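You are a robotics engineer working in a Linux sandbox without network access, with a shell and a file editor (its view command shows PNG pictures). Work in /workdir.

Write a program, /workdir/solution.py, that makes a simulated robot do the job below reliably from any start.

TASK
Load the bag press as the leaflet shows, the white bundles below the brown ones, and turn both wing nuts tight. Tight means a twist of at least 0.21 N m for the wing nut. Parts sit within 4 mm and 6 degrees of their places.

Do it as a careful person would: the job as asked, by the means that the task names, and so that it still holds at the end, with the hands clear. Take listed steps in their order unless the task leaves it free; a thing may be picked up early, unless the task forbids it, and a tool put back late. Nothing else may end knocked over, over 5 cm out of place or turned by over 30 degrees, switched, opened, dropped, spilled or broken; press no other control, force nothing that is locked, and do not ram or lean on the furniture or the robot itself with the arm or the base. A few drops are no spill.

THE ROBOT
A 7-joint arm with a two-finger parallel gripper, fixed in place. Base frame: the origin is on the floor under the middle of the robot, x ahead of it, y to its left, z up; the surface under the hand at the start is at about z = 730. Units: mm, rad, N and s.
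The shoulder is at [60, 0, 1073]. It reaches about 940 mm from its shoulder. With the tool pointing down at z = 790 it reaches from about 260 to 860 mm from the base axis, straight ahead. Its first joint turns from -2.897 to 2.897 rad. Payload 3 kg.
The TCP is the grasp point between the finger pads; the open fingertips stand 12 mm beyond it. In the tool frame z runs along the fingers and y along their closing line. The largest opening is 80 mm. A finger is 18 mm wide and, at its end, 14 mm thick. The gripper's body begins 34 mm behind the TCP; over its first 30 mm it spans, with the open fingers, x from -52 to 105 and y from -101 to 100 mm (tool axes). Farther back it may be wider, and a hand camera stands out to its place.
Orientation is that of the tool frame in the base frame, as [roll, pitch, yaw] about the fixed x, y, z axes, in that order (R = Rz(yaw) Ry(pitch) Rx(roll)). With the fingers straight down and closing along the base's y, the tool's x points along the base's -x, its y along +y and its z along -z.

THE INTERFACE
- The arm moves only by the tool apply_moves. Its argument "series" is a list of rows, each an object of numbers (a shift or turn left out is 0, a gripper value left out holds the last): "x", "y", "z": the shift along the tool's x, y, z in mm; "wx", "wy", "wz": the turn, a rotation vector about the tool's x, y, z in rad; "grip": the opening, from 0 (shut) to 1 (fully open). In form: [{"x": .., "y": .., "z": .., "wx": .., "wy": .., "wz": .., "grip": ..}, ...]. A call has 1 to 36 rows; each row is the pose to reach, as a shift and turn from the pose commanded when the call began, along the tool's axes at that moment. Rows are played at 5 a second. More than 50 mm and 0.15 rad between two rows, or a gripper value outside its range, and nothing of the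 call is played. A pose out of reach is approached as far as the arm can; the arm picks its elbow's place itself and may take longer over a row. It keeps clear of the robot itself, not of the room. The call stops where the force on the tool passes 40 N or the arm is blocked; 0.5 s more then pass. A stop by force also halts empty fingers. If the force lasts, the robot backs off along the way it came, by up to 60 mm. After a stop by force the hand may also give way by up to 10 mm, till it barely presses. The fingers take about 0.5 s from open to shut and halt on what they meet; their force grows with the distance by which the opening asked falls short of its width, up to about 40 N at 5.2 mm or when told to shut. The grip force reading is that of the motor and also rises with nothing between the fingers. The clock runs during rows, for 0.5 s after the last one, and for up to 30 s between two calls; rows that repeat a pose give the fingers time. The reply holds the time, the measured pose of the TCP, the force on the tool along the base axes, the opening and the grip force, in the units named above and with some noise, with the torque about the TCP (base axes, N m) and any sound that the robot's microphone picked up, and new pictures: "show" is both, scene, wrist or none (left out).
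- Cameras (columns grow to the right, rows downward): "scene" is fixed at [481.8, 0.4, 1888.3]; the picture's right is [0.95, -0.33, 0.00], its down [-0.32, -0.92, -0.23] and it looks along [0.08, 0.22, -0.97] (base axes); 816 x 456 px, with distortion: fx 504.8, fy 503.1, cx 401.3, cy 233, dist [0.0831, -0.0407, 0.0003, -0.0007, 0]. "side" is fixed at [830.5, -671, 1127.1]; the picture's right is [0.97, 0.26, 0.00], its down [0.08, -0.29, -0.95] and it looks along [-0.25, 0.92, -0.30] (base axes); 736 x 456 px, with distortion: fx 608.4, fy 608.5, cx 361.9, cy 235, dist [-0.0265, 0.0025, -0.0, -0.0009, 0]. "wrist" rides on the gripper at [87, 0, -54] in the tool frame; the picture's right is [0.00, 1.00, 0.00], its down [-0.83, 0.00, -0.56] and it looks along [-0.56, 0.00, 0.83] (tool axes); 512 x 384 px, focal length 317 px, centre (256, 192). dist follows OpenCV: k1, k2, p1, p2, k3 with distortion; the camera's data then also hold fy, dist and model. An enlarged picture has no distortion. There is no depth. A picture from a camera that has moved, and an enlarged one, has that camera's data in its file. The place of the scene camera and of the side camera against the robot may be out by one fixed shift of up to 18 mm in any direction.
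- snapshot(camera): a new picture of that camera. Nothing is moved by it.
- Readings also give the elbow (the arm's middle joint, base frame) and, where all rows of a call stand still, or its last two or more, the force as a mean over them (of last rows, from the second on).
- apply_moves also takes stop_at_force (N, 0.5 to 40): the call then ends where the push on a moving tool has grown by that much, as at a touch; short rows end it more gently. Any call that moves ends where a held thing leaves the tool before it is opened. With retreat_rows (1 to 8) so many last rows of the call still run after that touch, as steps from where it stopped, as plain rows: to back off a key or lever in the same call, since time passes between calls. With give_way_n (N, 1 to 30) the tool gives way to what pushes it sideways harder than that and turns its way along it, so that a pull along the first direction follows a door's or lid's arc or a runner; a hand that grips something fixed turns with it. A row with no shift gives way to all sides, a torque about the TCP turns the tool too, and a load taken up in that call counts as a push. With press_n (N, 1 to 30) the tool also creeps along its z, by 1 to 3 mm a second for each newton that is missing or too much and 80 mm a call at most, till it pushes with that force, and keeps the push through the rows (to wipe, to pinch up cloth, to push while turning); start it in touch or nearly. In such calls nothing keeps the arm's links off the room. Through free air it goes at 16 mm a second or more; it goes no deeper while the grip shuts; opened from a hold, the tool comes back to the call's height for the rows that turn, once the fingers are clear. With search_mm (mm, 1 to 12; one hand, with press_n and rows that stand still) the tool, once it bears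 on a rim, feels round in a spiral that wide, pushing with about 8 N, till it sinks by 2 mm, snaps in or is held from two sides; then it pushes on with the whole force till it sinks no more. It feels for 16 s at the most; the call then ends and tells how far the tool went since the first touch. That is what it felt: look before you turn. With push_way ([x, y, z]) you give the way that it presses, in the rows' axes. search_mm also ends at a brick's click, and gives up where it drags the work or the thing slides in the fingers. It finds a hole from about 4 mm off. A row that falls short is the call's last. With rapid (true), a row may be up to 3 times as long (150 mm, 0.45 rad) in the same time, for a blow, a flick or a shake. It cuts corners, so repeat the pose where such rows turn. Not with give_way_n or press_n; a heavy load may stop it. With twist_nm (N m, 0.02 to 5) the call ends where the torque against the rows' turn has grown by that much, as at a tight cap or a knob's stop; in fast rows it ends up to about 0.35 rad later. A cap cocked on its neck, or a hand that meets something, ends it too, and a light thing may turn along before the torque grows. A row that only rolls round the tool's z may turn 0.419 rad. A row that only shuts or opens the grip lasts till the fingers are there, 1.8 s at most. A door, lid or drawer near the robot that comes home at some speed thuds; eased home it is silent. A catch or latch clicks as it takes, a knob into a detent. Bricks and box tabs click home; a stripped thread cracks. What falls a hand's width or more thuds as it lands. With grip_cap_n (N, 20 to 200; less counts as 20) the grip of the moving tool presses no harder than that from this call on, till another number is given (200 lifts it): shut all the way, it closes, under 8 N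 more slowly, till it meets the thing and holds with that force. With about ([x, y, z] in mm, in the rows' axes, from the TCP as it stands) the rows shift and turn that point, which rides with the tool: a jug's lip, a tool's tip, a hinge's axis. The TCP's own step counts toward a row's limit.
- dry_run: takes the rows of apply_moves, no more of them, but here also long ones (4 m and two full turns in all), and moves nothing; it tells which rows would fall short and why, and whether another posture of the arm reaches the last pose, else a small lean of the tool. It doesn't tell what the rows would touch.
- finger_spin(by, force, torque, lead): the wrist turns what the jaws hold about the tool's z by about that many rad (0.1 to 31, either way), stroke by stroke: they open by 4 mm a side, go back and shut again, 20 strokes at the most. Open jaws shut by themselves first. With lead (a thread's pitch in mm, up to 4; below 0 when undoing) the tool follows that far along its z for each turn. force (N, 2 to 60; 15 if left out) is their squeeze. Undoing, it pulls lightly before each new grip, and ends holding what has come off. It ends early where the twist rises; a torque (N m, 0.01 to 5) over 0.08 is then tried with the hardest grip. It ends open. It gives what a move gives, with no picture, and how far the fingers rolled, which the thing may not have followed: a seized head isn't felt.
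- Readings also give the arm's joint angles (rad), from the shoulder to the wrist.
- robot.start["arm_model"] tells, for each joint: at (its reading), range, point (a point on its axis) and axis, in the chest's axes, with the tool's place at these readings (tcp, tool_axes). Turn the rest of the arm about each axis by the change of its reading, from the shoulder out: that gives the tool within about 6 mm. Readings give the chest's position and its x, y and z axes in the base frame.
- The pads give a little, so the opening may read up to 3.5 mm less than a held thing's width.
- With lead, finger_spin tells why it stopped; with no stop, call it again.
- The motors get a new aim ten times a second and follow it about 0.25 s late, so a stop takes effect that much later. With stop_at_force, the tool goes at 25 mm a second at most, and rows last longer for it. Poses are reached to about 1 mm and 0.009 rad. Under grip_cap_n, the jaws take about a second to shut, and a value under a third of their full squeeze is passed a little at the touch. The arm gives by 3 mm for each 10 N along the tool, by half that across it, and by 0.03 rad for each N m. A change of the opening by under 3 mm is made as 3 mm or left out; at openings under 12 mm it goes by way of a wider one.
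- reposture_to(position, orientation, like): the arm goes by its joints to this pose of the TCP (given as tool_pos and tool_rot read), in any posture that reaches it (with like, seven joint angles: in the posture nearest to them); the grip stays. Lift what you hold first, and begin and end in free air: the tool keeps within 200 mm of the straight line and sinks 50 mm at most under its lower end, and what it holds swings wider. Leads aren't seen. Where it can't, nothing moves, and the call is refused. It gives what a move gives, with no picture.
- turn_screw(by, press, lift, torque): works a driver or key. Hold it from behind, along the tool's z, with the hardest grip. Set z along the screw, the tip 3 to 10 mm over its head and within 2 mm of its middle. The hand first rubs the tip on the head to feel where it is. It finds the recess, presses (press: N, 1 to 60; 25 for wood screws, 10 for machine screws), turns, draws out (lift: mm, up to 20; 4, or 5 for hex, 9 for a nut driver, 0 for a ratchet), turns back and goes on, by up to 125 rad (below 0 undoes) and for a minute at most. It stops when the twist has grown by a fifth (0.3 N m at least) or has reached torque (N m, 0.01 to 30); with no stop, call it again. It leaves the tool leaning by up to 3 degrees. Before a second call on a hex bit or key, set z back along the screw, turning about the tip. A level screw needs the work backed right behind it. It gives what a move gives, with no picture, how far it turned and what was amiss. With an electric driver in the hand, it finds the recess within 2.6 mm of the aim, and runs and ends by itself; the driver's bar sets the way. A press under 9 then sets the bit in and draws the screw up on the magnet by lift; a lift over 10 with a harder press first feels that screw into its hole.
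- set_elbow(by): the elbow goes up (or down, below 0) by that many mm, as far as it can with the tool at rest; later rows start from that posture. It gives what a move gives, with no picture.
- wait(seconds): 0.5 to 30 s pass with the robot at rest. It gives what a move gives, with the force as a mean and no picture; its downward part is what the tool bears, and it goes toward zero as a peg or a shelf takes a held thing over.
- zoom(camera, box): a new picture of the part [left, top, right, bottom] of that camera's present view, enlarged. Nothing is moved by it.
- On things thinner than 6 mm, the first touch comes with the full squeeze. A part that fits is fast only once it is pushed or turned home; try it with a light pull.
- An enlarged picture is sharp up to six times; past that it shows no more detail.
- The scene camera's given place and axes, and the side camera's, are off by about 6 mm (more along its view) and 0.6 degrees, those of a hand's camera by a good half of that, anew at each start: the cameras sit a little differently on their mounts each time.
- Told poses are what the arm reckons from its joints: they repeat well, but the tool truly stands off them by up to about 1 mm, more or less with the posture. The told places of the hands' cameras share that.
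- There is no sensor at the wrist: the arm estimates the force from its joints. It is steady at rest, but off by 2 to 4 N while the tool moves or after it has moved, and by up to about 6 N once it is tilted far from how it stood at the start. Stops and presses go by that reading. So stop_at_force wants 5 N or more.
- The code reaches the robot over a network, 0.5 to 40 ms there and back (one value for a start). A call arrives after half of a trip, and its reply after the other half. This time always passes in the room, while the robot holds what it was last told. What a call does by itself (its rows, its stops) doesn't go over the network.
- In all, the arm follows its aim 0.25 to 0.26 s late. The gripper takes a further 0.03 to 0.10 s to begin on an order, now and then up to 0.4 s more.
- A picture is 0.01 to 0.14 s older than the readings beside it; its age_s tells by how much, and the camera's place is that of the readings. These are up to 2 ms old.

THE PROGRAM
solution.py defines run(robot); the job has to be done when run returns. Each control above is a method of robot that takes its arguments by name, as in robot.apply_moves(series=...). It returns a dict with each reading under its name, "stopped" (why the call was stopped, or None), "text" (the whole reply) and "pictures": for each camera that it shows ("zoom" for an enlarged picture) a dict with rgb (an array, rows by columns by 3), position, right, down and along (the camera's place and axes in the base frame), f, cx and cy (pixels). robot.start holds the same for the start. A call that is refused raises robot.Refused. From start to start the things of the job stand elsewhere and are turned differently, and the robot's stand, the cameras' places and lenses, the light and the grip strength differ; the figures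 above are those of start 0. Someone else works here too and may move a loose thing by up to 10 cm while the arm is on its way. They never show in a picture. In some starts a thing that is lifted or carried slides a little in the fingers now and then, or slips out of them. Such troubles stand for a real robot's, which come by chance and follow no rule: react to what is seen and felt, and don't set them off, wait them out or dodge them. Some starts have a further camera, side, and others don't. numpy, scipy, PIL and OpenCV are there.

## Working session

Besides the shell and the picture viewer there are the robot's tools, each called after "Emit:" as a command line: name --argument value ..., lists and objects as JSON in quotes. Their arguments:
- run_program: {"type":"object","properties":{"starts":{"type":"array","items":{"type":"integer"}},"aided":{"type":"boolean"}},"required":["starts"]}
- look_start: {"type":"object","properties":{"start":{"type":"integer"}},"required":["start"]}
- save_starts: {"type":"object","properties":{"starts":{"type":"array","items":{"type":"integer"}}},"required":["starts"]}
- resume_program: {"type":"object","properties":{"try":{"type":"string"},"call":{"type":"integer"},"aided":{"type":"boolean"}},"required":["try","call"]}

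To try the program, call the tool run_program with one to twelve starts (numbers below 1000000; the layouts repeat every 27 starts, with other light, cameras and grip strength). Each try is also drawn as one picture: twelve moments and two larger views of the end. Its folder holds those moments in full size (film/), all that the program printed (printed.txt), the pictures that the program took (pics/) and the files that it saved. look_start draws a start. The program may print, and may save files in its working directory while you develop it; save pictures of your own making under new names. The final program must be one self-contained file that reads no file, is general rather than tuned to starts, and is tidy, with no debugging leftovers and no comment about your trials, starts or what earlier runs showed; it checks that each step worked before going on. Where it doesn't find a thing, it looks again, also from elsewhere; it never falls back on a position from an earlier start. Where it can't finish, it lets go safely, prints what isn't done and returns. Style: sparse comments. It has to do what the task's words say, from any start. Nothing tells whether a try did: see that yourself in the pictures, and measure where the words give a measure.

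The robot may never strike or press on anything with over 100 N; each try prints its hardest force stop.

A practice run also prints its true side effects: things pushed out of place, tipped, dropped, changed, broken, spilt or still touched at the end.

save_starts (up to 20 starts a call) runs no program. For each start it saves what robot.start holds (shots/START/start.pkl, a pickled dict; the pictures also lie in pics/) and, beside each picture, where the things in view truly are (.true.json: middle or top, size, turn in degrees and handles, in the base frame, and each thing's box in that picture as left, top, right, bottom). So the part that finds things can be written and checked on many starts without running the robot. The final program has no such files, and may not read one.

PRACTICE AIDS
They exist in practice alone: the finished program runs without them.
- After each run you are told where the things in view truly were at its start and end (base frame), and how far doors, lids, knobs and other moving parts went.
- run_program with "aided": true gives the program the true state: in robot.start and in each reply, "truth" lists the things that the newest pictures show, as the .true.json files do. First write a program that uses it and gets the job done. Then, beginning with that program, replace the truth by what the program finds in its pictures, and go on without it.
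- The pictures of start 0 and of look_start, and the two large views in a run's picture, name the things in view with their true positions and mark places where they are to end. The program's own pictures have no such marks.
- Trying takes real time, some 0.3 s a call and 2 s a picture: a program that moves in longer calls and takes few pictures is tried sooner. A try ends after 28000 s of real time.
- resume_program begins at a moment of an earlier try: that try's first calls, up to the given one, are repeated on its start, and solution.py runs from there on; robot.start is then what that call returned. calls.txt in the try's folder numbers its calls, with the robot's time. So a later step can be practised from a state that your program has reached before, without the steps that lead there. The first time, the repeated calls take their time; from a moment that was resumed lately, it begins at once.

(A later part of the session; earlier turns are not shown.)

View /workdir/tmp/m1.png

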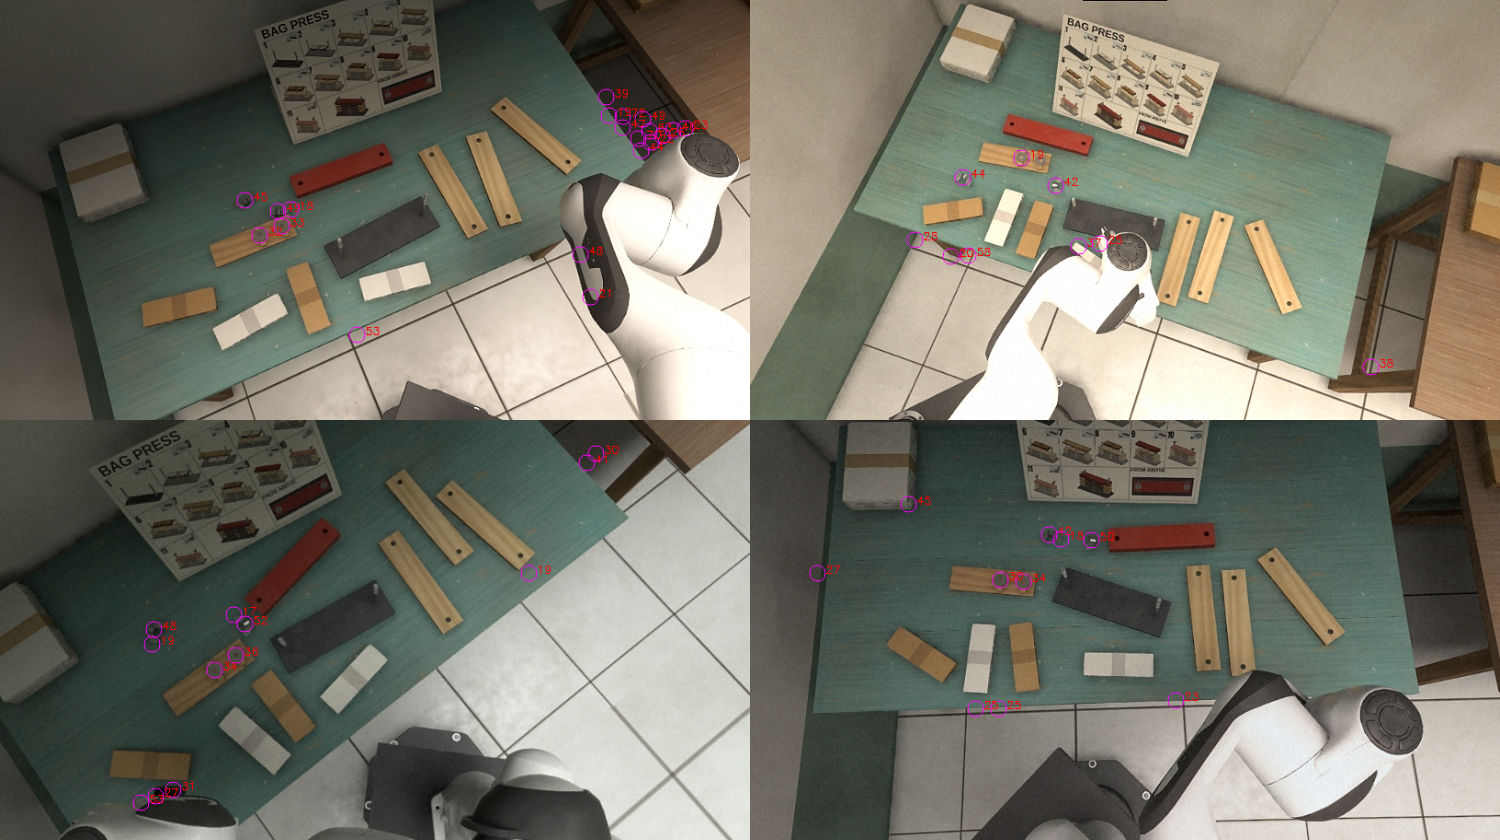

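```bash
cd /workdir && ls && ls src dev && wc -l src/* && cat src/e_find.py
```

```text
__pycache__
dev
pics
runs
shots
solution.py
src
start0
tmp
dev:
base0.py
build.sh
data.py
e1.py
e10.py
e11.py
e12.py
e13.py
e14.py
e15.py
e2.py
e3.py
e4.py
e5.py
e6.py
e7.py
e8.py
e9.py
ed.py
lg
mont.py
runlog.py
s1.py
t_area.py
t_bun.py
t_cal.py
t_cal2.py
t_cal3.py
t_cal4.py
t_close.py
t_col.py
t_draw.py
t_find.py
t_ik.py
t_lay.py
t_link.py
t_met.py
t_met2.py
t_nut.py
t_nut0.py
t_nz.py
t_nz2.py
t_off.py
t_p2.py
t_p3.py
t_p4.py
t_p5.py
t_p6.py
t_p7.py
t_p8.py
t_plan.py
t_rooms.py
t_sh.py
t_stack.py
t_stud.py
t_top.py
trace.py

src:
a_core.py
b_arm.py
c_view.py
d_models.py
e_find.py
f_room.py
g_plan.py
h_hand.py
i_eyes.py
j_job.py
  103 src/a_core.py
  197 src/b_arm.py
  184 src/c_view.py
  101 src/d_models.py
  195 src/e_find.py
  134 src/f_room.py
  230 src/g_plan.py
   94 src/h_hand.py
  362 src/i_eyes.py
  306 src/j_job.py
 1906 total
# ---------------------------------------------------------------- finding things by colour and size

COLOURS = {"table": (0, 0), "grey": (0.22, 0.04), "wood": (0.36, -0.24), "red": (0.95, -0.14)}
COLOUR_OF = {"bed": "grey", "white bundle": "grey", "brown bundle": "wood", "board": "wood", "rest": "wood",
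             "beam": "red"}


@dataclass(eq=False)
class Thing:
    kind: str
    pose: Pose
    score: float = 1.0


def colours_of(tones):
    """The nearest of the colours, for tones taken against the table's."""
    nearest = np.argmin([np.linalg.norm(tones[..., :2] - tone, axis=-1) for tone in COLOURS.values()], axis=0)
    return {name: nearest == i for i, name in enumerate(COLOURS)}


class Plan:
    """A view redrawn from straight above at one level, as maps of where each colour is."""

    def __init__(self, view, middle, half, level, grain):
        self.middle, self.grain, self.n = at_height(middle, level), grain, round(half / grain)
        steps = np.arange(-self.n, self.n + 1) * grain
        x, y = np.meshgrid(steps, steps)
        self.points = self.middle + np.dstack([x, y, np.zeros_like(x)])
        pixels = view.project(self.points)
        self.tones = sample(view.tones, pixels) - view.table_tone()
        self.seen = view.holds(pixels)
        self.maps = {name: np.float32(mask & self.seen) for name, mask in colours_of(self.tones).items()}

    def depth(self, mask):
        """How far each point lies within the mask."""
        return cv2.distanceTransform(np.uint8(mask), cv2.DIST_L2, 5) * self.grain

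    def best(self, score, angles, count, spacing):
        """The best places for a pattern. score(mean) rates it; mean(colour, x0, x1, y0, y1) averages over a box."""
        size = (2 * self.n + 1,) * 2
        top, top_angle = np.full(size, -np.inf, np.float32), np.zeros(size, np.float32)
        for angle in angles:
            turn = cv2.getRotationMatrix2D((self.n, self.n), math.degrees(angle), 1)
            turned = {}

            def mean(colour, x0, x1, y0, y1):
                if colour not in turned:
                    turned[colour] = cv2.warpAffine(self.maps[colour], turn, size)
                box = [2 * round((d / self.grain - 1) / 2) + 1 for d in (x1 - x0, y1 - y0)]
                shift = np.array([[1, 0, -(x0 + x1) / 2 / self.grain], [0, 1, -(y0 + y1) / 2 / self.grain]])
                return cv2.warpAffine(cv2.blur(turned[colour], box), shift, size)

            rated = cv2.warpAffine(score(mean), turn, size, flags=cv2.INTER_LINEAR | cv2.WARP_INVERSE_MAP)
            top_angle[rated > top] = angle
            top = np.maximum(top, rated)
        found = []
        for _ in range(count):
            _, value, _, (u, v) = cv2.minMaxLoc(top)
            found.append((value, Pose(self.points[v, u], yawed(float(top_angle[v, u])))))
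            cv2.circle(top, (u, v), round(spacing / self.grain), -1.0, -1)
        return found


def find_slabs(view, kind, middle, half, grain, count, base=TABLE):
    x, y, height = np.array(SIZES[kind]) * [0.5, 0.5, 1]
    colour = COLOUR_OF[kind]
    plan = Plan(view, middle, half, base + height, grain)
    if kind == "bed":
        plan.maps[colour] *= ramp(plan.tones[..., 2], 0.3, 0)
    plan.maps["goes on"] = np.maximum(plan.maps[colour], ~plan.seen)
    ends = [(x + 2, x + 12, -y, y), (-x - 12, -x - 2, -y, y)]
    sides = [(-x, x, y + 2, y + 12), (-x, x, -y - 12, -y - 2)]

    def score(mean):
        around = sum(mean("table", *box) for box in ends + sides) / 4
        return mean(colour, -x, x, -y, y) - np.maximum(*(mean("goes on", *box) for box in ends)) - 0.5 * (1 - around)

    found = plan.best(score, np.radians(np.arange(0, 180, 3)), count, 45)
    return [Thing(kind, pose.lifted_to(base), value) for value, pose in found if value > 0.45]


def find_leaflet(view, middle):
    """Its pose has the origin in the middle of its foot, and y pointing behind it."""
    def score(mean):
        beside = mean("table", 230, 260, 0, 30) + mean("table", -260, -230, 0, 30)
        return np.minimum(1 - mean("table", -205, 205, 0, 20), mean("table", -205, 205, -20, 0)) \
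            + 0.25 * beside - mean("table", -200, 200, 20, 150) - 0.5

    plan = Plan(view, middle, 900, TABLE, 4)
    _, rough = plan.best(score, heading(middle) + np.radians(np.arange(-162, -17, 6)), 1, 0)[0]
    value, pose = Plan(view, rough.p, 340, TABLE, 2).best(score, rough.yaw + np.radians(np.arange(-5, 5.5)), 1, 0)[0]
    return [Thing("leaflet", pose, value)] if value > 0.55 else []


def over(thing, points, margin):
    local = np.abs(thing.pose.local(points))
    return (local[..., 0] < SIZES[thing.kind][0] / 2 + margin) & (local[..., 1] < SIZES[thing.kind][1] / 2 + margin)


def find_metal(view, middle, half, grain, known, base=TABLE):
    """Small grey things: washers and nuts."""
    plan = Plan(view, middle, half, base + 14, grain)
    grey = np.uint8(plan.maps["grey"] * (plan.tones[..., 1] > -0.045))
    ground = plan.points + (plan.points - view.pose.p) * 14 / (view.pose.p[2] - base - 14)
    for thing, points in product(known, (plan.points, ground)):
        if COLOUR_OF.get(thing.kind) == "grey":
            grey[over(thing, points, 6)] = 0
        if thing.kind == "leaflet":
            x, y, _ = np.moveaxis(thing.pose.local(points), -1, 0)
            grey[(y > -8) & (np.abs(x) < 220 + 0.3 * y)] = 0
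    grey[plan.depth(plan.depth(grey) < 22) < 26] = 0
    grey = cv2.morphologyEx(grey, cv2.MORPH_OPEN, np.ones((round(5.5 / grain),) * 2))
    _, labels, stats, _ = cv2.connectedComponentsWithStats(grey)
    cut_off = np.unique(labels[plan.depth(np.pad(plan.seen[1:-1, 1:-1], 1)) < 8])
    grey[(stats[labels, 2:4].max(-1) * grain > 120) | np.isin(labels, cut_off)] = 0
    rated = cv2.GaussianBlur(np.float32(grey), (0, 0), 12 / grain)
    found = []
    while True:
        _, value, _, (u, v) = cv2.minMaxLoc(rated)
        if value < 0.17:
            return found
        if value < 0.75:
            found.append(Thing("metal", frame(*plan.points[v, u, :2], base), value))
        cv2.circle(rated, (u, v), round(32 / grain), 0.0, -1)


def fit_slab(view, kind, guess):
    spread = [4, 4, 0.5, 0, 0, 0.03]
    return fit_pose([view], lambda eye: slab_outline(kind, eye), guess, spread, [5, 3.5, 2.5, 1.5, 1.2])


def refit_slab(view, kind, guess):
    """The same, with a wider search where the first fit is poor."""
    first = fit_slab(view, kind, guess)
    if first[1] > 0.6:
        return first
    guesses = [guess @ frame(yaw=radians(turn)) for turn in range(-12, 13, 2)]
    second = fit_slab(view, kind, search_edges(view, lambda eye: slab_outline(kind, eye), guesses, 16, 1.5)[0][1])
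    return max(first, second, key=lambda pair: pair[1])


def find_all_slabs(view, middle, half, grain, wanted, likely):
    """Up to the wanted number of each kind, no two in one place."""
    wanted, things = dict(wanted), []
    slabs = [thing for kind, count in wanted.items() if count
             for thing in find_slabs(view, kind, middle, half, grain, count + 4)]
    for thing in sorted(slabs, key=lambda thing: -thing.score):
        if wanted[thing.kind] and likely(thing) and not any(over(other, thing.pose.p, 10) for other in things):
            wanted[thing.kind] -= 1
            things.append(thing)
    return things


def best_fit(view, outline, guesses, reach, grain, spread, tries):
    """Searches for a small part and refines the likeliest poses; gives the best one and its share of edges."""
    found = search_edges(view, outline, guesses, reach, grain)[:tries]
    reaches = grain * np.array([3, 2.5, 2, 1.5, 1, 0.8, 0.8])
    return max((fit_pose([view], outline, pose, spread, reaches) for _, pose in found), key=lambda pair: pair[1])


def fit_stud(view, point, reach):
    return best_fit(view, stud_outline, [Pose(point, np.eye(3))], reach, 0.25, [1, 1, 0, 0, 0, 0], 1)


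def fit_washer(view, point, reach, levels):
    guesses = [Pose(at_height(point, z), np.eye(3)) for z in levels]
    return best_fit(view, washer_outline, guesses, reach, 0.6, [2, 2, 0.5, 0.01, 0.01, 0], len(levels))


def fit_nut(view, point, reach, base):
    """Tries the nut lying, rolled onto a wing, leaning on both wings and standing."""
    guesses = []
    for tilt, roll, step in ((88, 0, 10), (88, 22, 15), (88, -22, 15), (117, 0, 15), (0, 0, 10)):
        for yaw in range(0, 360 if tilt else 180, step):
            R = Rotation.from_euler("ZYZ", [yaw, tilt, roll], degrees=True).as_matrix()
            guesses.append(Pose(at_height(point, base + (10 if tilt else 13)) - 13 * R[:, 2], R))
    return best_fit(view, nut_outline, guesses, reach, 0.8, [4, 4, 4, 0.15, 0.15, 0.15], 6)


def greyness(view, thing, table_tone):
    """The share of a washer or a nut's hub that has the colour of metal."""
    ring, _ = circle(4 * UP, 10, 24) if thing.kind == "washer" else circle(6 * UP, 7, 24)
    tones = sample(view.tones, view.project(thing.pose.place(ring))[None]) - table_tone
    return colours_of(tones)["grey"].mean()


def underside(thing):
    """The height of its lowest point."""
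    if thing.kind == "washer":
        return thing.pose.place(circle(0 * UP, 15, 16)[0])[:, 2].min()
    hub = [circle(z * UP, HUB_RADIUS, 24)[0] for z in (0, HUB_HEIGHT)]
    wings = [np.c_[np.full(len(WING), x), WING * [side, 1]] for x, side in product((-1.6, 1.6), (-1, 1))]
    return thing.pose.place(np.vstack(hub + wings))[:, 2].min()
```

```bash
cd /workdir && cat src/a_core.py src/b_arm.py src/c_view.py
```

```text
"""Loads the bag press and tightens its two wing nuts. Units: mm, rad, N."""
import heapq
import math
from contextlib import suppress
from dataclasses import dataclass
from functools import cache, partial
from itertools import islice, product, takewhile
from math import pi, radians

import cv2
import numpy as np
from scipy.optimize import least_squares
from scipy.spatial.transform import Rotation

UP = np.array([0.0, 0.0, 1.0])


class Trouble(Exception):
    """A step didn't work."""


# ---------------------------------------------------------------- geometry

def rotation(vector):
    return cv2.Rodrigues(np.asarray(vector, float))[0]


def turn_between(a, b):
    """The turn from orientation a to b, as a vector in base axes."""
    return Rotation.from_matrix(b @ a.T).as_rotvec()


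def yawed(angle):
    return rotation([0, 0, angle])


def way(angle):
    return np.array([math.cos(angle), math.sin(angle), 0.0])


def heading(v):
    return math.atan2(v[1], v[0])


def wrap(angle, period=2 * pi):
    return (angle + period / 2) % period - period / 2


def length(v):
    return float(np.linalg.norm(v))


def at_height(p, z):
    return np.array([p[0], p[1], z])


def hand_at(angle, pitch=0.0):
    """Fingers down, the tool's x at this heading; a positive pitch raises the camera."""
    return yawed(angle) @ np.diag([1.0, -1.0, -1.0]) @ rotation([0, pitch, 0])


@dataclass
class Pose:
    p: np.ndarray
    R: np.ndarray

    def __matmul__(self, other):
        return Pose(self.p + self.R @ other.p, self.R @ other.R)

    def inverse(self):
        return Pose(-self.R.T @ self.p, self.R.T)

    def place(self, points):
        return np.asarray(points, float) @ self.R.T + self.p

    def local(self, points):
        return (np.asarray(points, float) - self.p) @ self.R

    def shifted(self, by):
        return Pose(self.p + by, self.R)

    def lifted_to(self, z):
        return Pose(at_height(self.p, z), self.R)

    def nudged(self, step):
        """Shifted and turned along its own axes."""
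        return self @ Pose(np.asarray(step[:3], float), rotation(step[3:]))

    def toward(self, other, part):
        return Pose(self.p + part * (other.p - self.p), rotation(part * turn_between(self.R, other.R)) @ self.R)

    def apart(self, other):
        return length(other.p - self.p), length(turn_between(self.R, other.R))

    @property
    def yaw(self):
        return heading(self.R[:, 0])


def frame(x=0.0, y=0.0, z=0.0, yaw=0.0):
    return Pose(np.array([x, y, z], float), yawed(yaw))


# ---------------------------------------------------------------- the arm

LIMB_RADIUS = 52.0


def tool_pose(reading):
    return Pose(np.array(reading["tool_pos"], float), Rotation.from_euler("xyz", reading["tool_rot"]).as_matrix())


class Chain:
    """The arm's kinematics, with the elbow kept upright."""

    def __init__(self, start):
        model = start["arm_model"]
        chest = Pose(np.array(start["chest position"], float), np.array(start["chest axes"], float).T)
        self.zero = np.array(model["at"])
        self.low, self.high = np.array(model["range"]).T
        self.points = chest.place(model["point"])
        self.axes = np.array(model["axis"]) @ chest.R.T
        self.axes /= np.linalg.norm(self.axes, axis=1, keepdims=True)
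        self.tool = Pose(chest.place(model["tcp"]), chest.R @ np.array(model["tool_axes"]).T)
        self.shoulder, elbow, wrist = self.points[[0, 3, 5]]
        self.span = length(elbow - self.shoulder) + length(wrist - elbow)
        self.wrist = self.tool.local(wrist)

    def azimuth(self, p):
        return heading(p - self.shoulder)

    def radius(self, p):
        return length((p - self.shoulder)[:2])

    def polar(self, azimuth, radius, z):
        return at_height(self.shoulder + radius * way(azimuth), z)

    def forward(self, q):
        R, t = np.eye(3), np.zeros(3)
        points, axes = np.empty((7, 3)), np.empty((7, 3))
        for i, angle in enumerate(q - self.zero):
            points[i], axes[i] = R @ self.points[i] + t, R @ self.axes[i]
            R = R @ rotation(self.axes[i] * angle)
            t = points[i] - R @ self.points[i]
        return Pose(t, R) @ self.tool, points, axes

    def limbs(self, q):
        """The middles of balls of LIMB_RADIUS that make up the wrist and the forearm."""
        _, points, axes = self.forward(q)
        offsets = np.array([(0, -15), (0, 35), (0, 80), (-70, 70), (-140, 45), (-210, 0)])
        return np.vstack([points[5] + offsets @ axes[4:6], (points[5] + points[6]) / 2])

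    def roll_of(self, pose):
        """Roughly the last joint's angle at this pose."""
        z = pose.R[:, 2]
        upright = rotation(np.cross(z, -UP) * math.acos(min(1, -z[2])) / max(length(z[:2]), 1e-9)) @ pose.R
        middle = (self.low[6] + self.high[6]) / 2
        return middle + wrap(pi - heading(upright[:, 0]) + self.azimuth(pose.p) - middle)

    def slack(self, pose):
        """How much farther the arm could stretch."""
        shoulder = pose.local(self.shoulder)
        return self.span - math.hypot(length(shoulder[:2]) - length(self.wrist[:2]), shoulder[2] - self.wrist[2])

    def solve(self, pose, margin=0.1):
        """Joint angles for the pose, or None where a joint would be nearer than margin to its stop."""
        if self.slack(pose) < 0:
            return None
        q = np.array([self.azimuth(pose.p), 0.6, 0, 1.6, 0, 0.9, self.roll_of(pose)])
        free = [0, 1, 3, 4, 5, 6]
        for _ in range(40):
            tool, points, axes = self.forward(q)
            error = np.r_[(pose.p - tool.p) / 300, turn_between(tool.R, pose.R)]
            if length(error) < 2e-3:
                inside = np.all(q > self.low + margin) and np.all(q < self.high - margin)
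                return q if inside and abs(q[4]) < 1.4 else None
            J = np.c_[np.cross(axes, tool.p - points) / 300, axes][free].T
            step = np.linalg.solve(J.T @ J + 1e-3 * np.eye(6), J.T @ error)
            q[free] += step * min(1, 0.5 / length(step))
            q[3] = max(q[3], 0.4)
        return None


class Arm:
    def __init__(self, robot):
        self.robot = robot
        self.chain = Chain(robot.start)
        self.note(robot.start)
        self.aim = self.pose

    def note(self, reply):
        self.reply = reply
        self.pose = tool_pose(reply)
        self.joints = np.array(reply["joint angles"])
        self.opening = reply["opening"]
        return reply

    def rows(self, poses):
        names = ("x", "y", "z", "wx", "wy", "wz")
        steps = [np.r_[pose.p - self.aim.p, turn_between(self.aim.R, pose.R)].reshape(2, 3) @ self.aim.R
                 for pose in poses]
        return [dict(zip(names, step.ravel().tolist())) for step in steps]

    def play(self, poses, opening=None, **options):
        """Goes through the poses; tells whether it came to the last one."""
        for first in range(0, len(poses), 18):
            part = poses[first:first + 18]
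            rows = self.rows(part)
            if opening is not None:
                rows[0]["grip"] = opening / 80
            self.note(self.robot.apply_moves(series=rows, **options))
            off, askew = self.pose.apart(part[-1])
            if self.reply["stopped"] or off > 6 or askew > 0.06:
                self.aim = self.pose
                return False
            self.aim = part[-1] if options else part[-1].toward(self.pose, 0.4)
        return True

    def line(self, goal, step=40, **options):
        off, askew = self.aim.apart(goal)
        n = max(1, math.ceil(off / step), math.ceil(askew / 0.13))
        return self.play([self.aim.toward(goal, i / n) for i in range(1, n + 1)] + [goal], **options)

    def move(self, goal, **options):
        if not self.line(goal, **options):
            raise Trouble(self.reply["stopped"] or "the arm fell short")

    def settle(self, goal):
        """Works off what is left of the way after a move."""
        self.move(goal)
        for _ in range(4):
            off, askew = self.pose.apart(goal)
            if off < 0.5 and askew < 0.004:
                return
            self.aim = self.pose.toward(self.aim, 0.3)
            self.play([goal] * 2)

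    def lower(self, z, force):
        """Goes straight down to z; tells whether it got there without a touch."""
        goal = self.aim.lifted_to(z)
        reached = self.line(goal, step=20, stop_at_force=force)
        self.aim = goal.lifted_to(self.aim.p[2])
        return reached

    def roll(self, angle, sink, step, **options):
        """Turns about the tool's z and sinks along it; tells whether nothing stopped it."""
        n = math.ceil(abs(angle) / step)
        rows = [{"wz": angle * i / n, "z": sink * i / n} for i in range(1, n + 1)]
        self.note(self.robot.apply_moves(series=rows, **options))
        self.aim = self.pose if self.reply["stopped"] or "press_n" in options else self.aim.nudged([0, 0, sink, 0, 0, angle])
        return not self.reply["stopped"]

    def grip(self, opening, **options):
        self.note(self.robot.apply_moves(series=[{"grip": opening / 80}] * 2, **options))
        return self.opening

    def travel(self, path, opening=None):
        """Follows a long path, and brings the elbow back upright where it drifts."""
        n = math.ceil((len(path) + 1) / math.ceil((len(path) + 1) / 14))
        path = path + path[-1:]
        for first in range(0, len(path), n):
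            part = path[first:first + n]
            self.play(part, opening)
            if self.reply["stopped"]:
                raise Trouble(self.reply["stopped"])
            joints = self.chain.solve(part[-1], 0.02)
            if joints is not None and np.abs(joints - self.joints).max() > (0.3 if first + n < len(path) else 0.12):
                self.reposture(part[-1], joints)
        off, askew = self.pose.apart(path[-1])
        if off > 6 or askew > 0.06:
            raise Trouble("the arm fell short")

    def reposture(self, pose, joints):
        angles = Rotation.from_matrix(pose.R).as_euler("xyz")
        try:
            self.note(self.robot.reposture_to(position=pose.p.tolist(), orientation=angles.tolist(),
                                              like=joints.tolist()))
        except self.robot.Refused:
            return
        self.aim = self.pose

    def sweep(self, start, goal):
        """Poses on an arc round the shoulder, rolling the way that the last joint allows."""
        chain = self.chain
        ends = []
        for pose in (start, goal):
            azimuth, roll = chain.azimuth(pose.p), chain.roll_of(pose)
            lean = turn_between(hand_at(pi - roll), yawed(-azimuth) @ pose.R)
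            ends.append(np.r_[azimuth, chain.radius(pose.p), pose.p[2], roll, lean])

        def pose_at(s):
            azimuth, radius, z, roll, *lean = ends[0] + s * (ends[1] - ends[0])
            return Pose(chain.polar(azimuth, radius, z), yawed(azimuth) @ rotation(lean) @ hand_at(pi - roll))

        probes = [pose_at(s) for s in np.linspace(0, 1, 13)]
        gaps = np.array([a.apart(b) for a, b in zip(probes, probes[1:])])
        n = max(1, math.ceil(12 * (gaps / [42, 0.135]).max()))
        return [pose_at(i / n) for i in range(1, n + 1)]


# ---------------------------------------------------------------- pictures

def camera_pose(picture):
    axes = np.c_[picture["right"], picture["down"], picture["along"]]
    return Pose(np.array(picture["position"], float), Rotation.from_matrix(axes).as_matrix())


def sample(image, pixels):
    return cv2.remap(image, np.asarray(pixels, np.float32), None, cv2.INTER_LINEAR, borderMode=cv2.BORDER_REPLICATE)


def ramp(x, zero, one):
    return np.clip((x - zero) / (one - zero), 0, 1)


def edge_strength(change):
    """The size of a change of colour, with hue counting more than brightness."""
    return np.linalg.norm(3 * change - 2 * change.mean(-1, keepdims=True), axis=-1)


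class View:
    """A picture and its camera. Its tones are log(red/green), log(blue/green) and log(green)."""

    def __init__(self, picture):
        self.rgb = cv2.GaussianBlur(np.asarray(picture["rgb"], np.float32), (0, 0), 0.7)
        red, green, blue = cv2.split(np.log(self.rgb + 4))
        self.tones = cv2.merge([red - green, blue - green, green])
        self.pose = self.told = camera_pose(picture)
        self.focal = np.array([picture["f"], picture.get("fy", picture["f"])])
        self.middle = np.array([picture["cx"], picture["cy"]]) - 0.5
        self.radial = picture["dist"][:2] if "dist" in picture else (0, 0)
        self.size = np.array(self.rgb.shape[1::-1])
        smooth = cv2.blur(self.rgb, (1, 5))
        self.noise = 2 * np.percentile(edge_strength(smooth[::4, 2::4] - smooth[::4, :-2:4]), 40)

    def project(self, points):
        local = self.pose.local(points)
        flat = np.clip(local[..., :2] / np.maximum(local[..., 2:], 1), -1.2, 1.2)
        r2 = (flat ** 2).sum(-1, keepdims=True)
        return flat * (1 + self.radial[0] * r2 + self.radial[1] * r2 ** 2) * self.focal + self.middle

    def holds(self, pixels, border=0):
        return np.all((pixels >= border) & (pixels <= self.size - 1 - border), axis=-1)

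    def pixels_per_mm(self, point):
        return self.focal[0] / self.pose.local(point)[2]

    def table_tone(self):
        """The table is the greenest large thing in view."""
        tones = self.tones[::3, ::3].reshape(-1, 3)
        return np.median(tones[tones[:, 0] < np.percentile(tones[:, 0], 12) + 0.06], axis=0)

    def on_level(self, pixel, z):
        ray = self.pose.R @ np.r_[(pixel - self.middle) / self.focal, 1]
        return self.pose.p + ray * (z - self.pose.p[2]) / ray[2]

    def edges_near(self, pixels, normals, reach):
        """For each pixel, the offset along its normal to the likeliest edge, and how clear that is."""
        steps = np.arange(-math.ceil(reach) - 2, math.ceil(reach) + 3)
        grid = pixels[:, None] + steps[:, None] * normals[:, None]
        along = normals[:, None, ::-1] * [1, -1]
        profile = sum(sample(self.rgb, grid + t * along) for t in (-1.5, 0, 1.5)) / 3
        slope = edge_strength(profile[:, 2:] - profile[:, :-2])
        before, here, after = slope[:, :-2], slope[:, 1:-1], slope[:, 2:]
        offsets = steps[2:-2] + np.clip(0.5 * (after - before) / np.maximum(2 * here - before - after, 1e-6), -1, 1)
        peak = np.maximum(here - self.noise, 0) * ((here >= before) & (here > after))
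        clear = peak / (peak + 15)
        best = np.arange(len(pixels)), np.argmax(clear * np.exp(-(offsets / reach) ** 2), axis=1)
        return offsets[best], clear[best]


class Camera:
    """Its told pose is corrected by base, in the base frame, and by mount, in its own."""

    def __init__(self, robot, name):
        self.robot, self.name = robot, name
        self.base = self.mount = frame()

    def corrected(self, view):
        view.pose = self.base @ view.told @ self.mount
        return view

    def snapshot(self):
        return self.corrected(View(self.robot.snapshot(camera=self.name)["pictures"][self.name]))


class HandCamera(Camera):
    def __init__(self, arm):
        super().__init__(arm.robot, "wrist")
        self.arm = arm
        self.lens = View(arm.robot.start["pictures"]["wrist"])
        self.eye = arm.pose.inverse() @ self.lens.told

    def pose_at(self, tool):
        return tool @ self.eye @ self.mount

    def zoom(self, point, radius):
        lens = self.lens
        lens.pose = self.pose_at(self.arm.pose)
        half = lens.size * np.clip(radius * lens.pixels_per_mm(point) / lens.size[1], 1 / 12, 1 / 2)
        middle = np.clip(lens.project(point), half, lens.size - half)
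        box = np.r_[middle - half, middle + half].round().astype(int).tolist()
        return self.corrected(View(self.robot.zoom(camera=self.name, box=box)["pictures"]["zoom"]))


def drawn(view, outline, pose):
    """An outline's points, with their pixels and their normals in the picture."""
    points, tangents = outline(pose.local(view.pose.p))
    pixels = view.project(pose.place(points))
    ahead = view.project(pose.place(points + 0.1 * tangents)) - pixels
    return points, pixels, ahead[:, ::-1] * [1, -1] / (np.linalg.norm(ahead, axis=1, keepdims=True) + 1e-9)


def search_edges(view, outline, guesses, reach, grain):
    """Slides each guess over the picture, up to reach mm and level; gives (score, pose) pairs, the best first."""
    scale = min(1.0, 1 / (grain * view.pixels_per_mm(guesses[0].p)))
    small = cv2.resize(view.rgb, None, fx=scale, fy=scale, interpolation=cv2.INTER_AREA)
    gx, gy = (cv2.Sobel(small, cv2.CV_32F, *d, scale=0.25) for d in ((1, 0), (0, 1)))
    slopes = [edge_strength(gx * math.cos(a) + gy * math.sin(a)) for a in np.arange(12) * pi / 12]
    n = math.ceil(reach * scale * view.pixels_per_mm(guesses[0].p))
    maps = np.array([np.pad(cv2.GaussianBlur(np.maximum(here - across, 0) / (here + 12), (0, 0), 0.8), 2 * n + 1)
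                     for here, across in zip(slopes, slopes[6:] + slopes[:6])])
    windows = np.lib.stride_tricks.sliding_window_view(maps, (2 * n + 1, 2 * n + 1), axis=(1, 2))
    found = []
    for guess in guesses:
        _, pixels, normals = drawn(view, outline, guess)
        bins = np.round(np.arctan2(normals[:, 1], normals[:, 0]) * 12 / pi).astype(int) % 12
        corners = np.round((pixels + 0.5) * scale - 0.5).astype(int) + n + 1
        u, v = np.clip(corners, 0, np.array(windows.shape[2:0:-1]) - 1).T
        _, score, _, shift = cv2.minMaxLoc(windows[bins, v, u].mean(0))
        pixel = view.project(guess.p) + (np.array(shift) - n) / scale
        found.append((score, Pose(view.on_level(pixel, guess.p[2]), guess.R)))
    return sorted(found, key=lambda pair: -pair[0])


def fit_edges(views, outline, pose_of, spread, reaches):
    """Fits an outline to the edges in the views.

    pose_of(x, view) poses it for the unknowns x, which start at 0 and are known to about spread.
    reaches are the search widths in mm, round by round. Gives x and the share of the outline that lies on an edge.
    """
    spread = np.asarray(spread, float)
    x = np.zeros(len(spread))
    share = 0.0
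    for reach in reaches:
        rows = []
        for view in views:
            pose = pose_of(x, view)
            points, pixels, normals = drawn(view, outline, pose)
            seen = view.holds(pixels, 4)
            if seen.sum() < 8:
                continue
            points, pixels, normals = points[seen], pixels[seen], normals[seen]
            wide = max(1.5, reach * view.pixels_per_mm(pose.p))
            offsets, clear = view.edges_near(pixels, normals, wide)
            slopes = [((view.project(pose_of(x + 1e-3 * step, view).place(points)) - pixels) * normals).sum(1) / 1e-3
                      for step in np.diag(spread)]
            rows.append(np.c_[np.transpose(slopes), offsets, clear, np.full(len(points), wide)])
        if not rows:
            return x, 0.0
        rows = np.vstack(rows)
        J, (offsets, clear, wide) = rows[:, :-3], rows[:, -3:].T
        step = np.zeros(len(x))
        for tolerance in (0.6, 0.4, 0.3, 0.3):
            weights = clear / (1 + ((offsets - J @ step) / (tolerance * wide)) ** 2) ** 2 / (1 + 0.3 * wide) ** 2
            step = np.linalg.solve((J.T * weights) @ J + np.eye(len(x)), (J.T * weights) @ offsets - x / spread)
        x = x + step * spread
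        share = float(np.mean(ramp(clear, 0.1, 0.4) * np.exp(-((offsets - J @ step) / (0.7 * wide)) ** 2)))
    return x, share


def fit_pose(views, outline, guess, spread, reaches):
    """Refines a pose; spread holds how far it may be off along and about its own axes."""
    free = np.flatnonzero(spread)

    def pose_of(x, _=None):
        step = np.zeros(6)
        step[free] = x
        return guess.nudged(step)

    x, share = fit_edges(views, outline, pose_of, np.asarray(spread)[free], reaches)
    return pose_of(x), share
```

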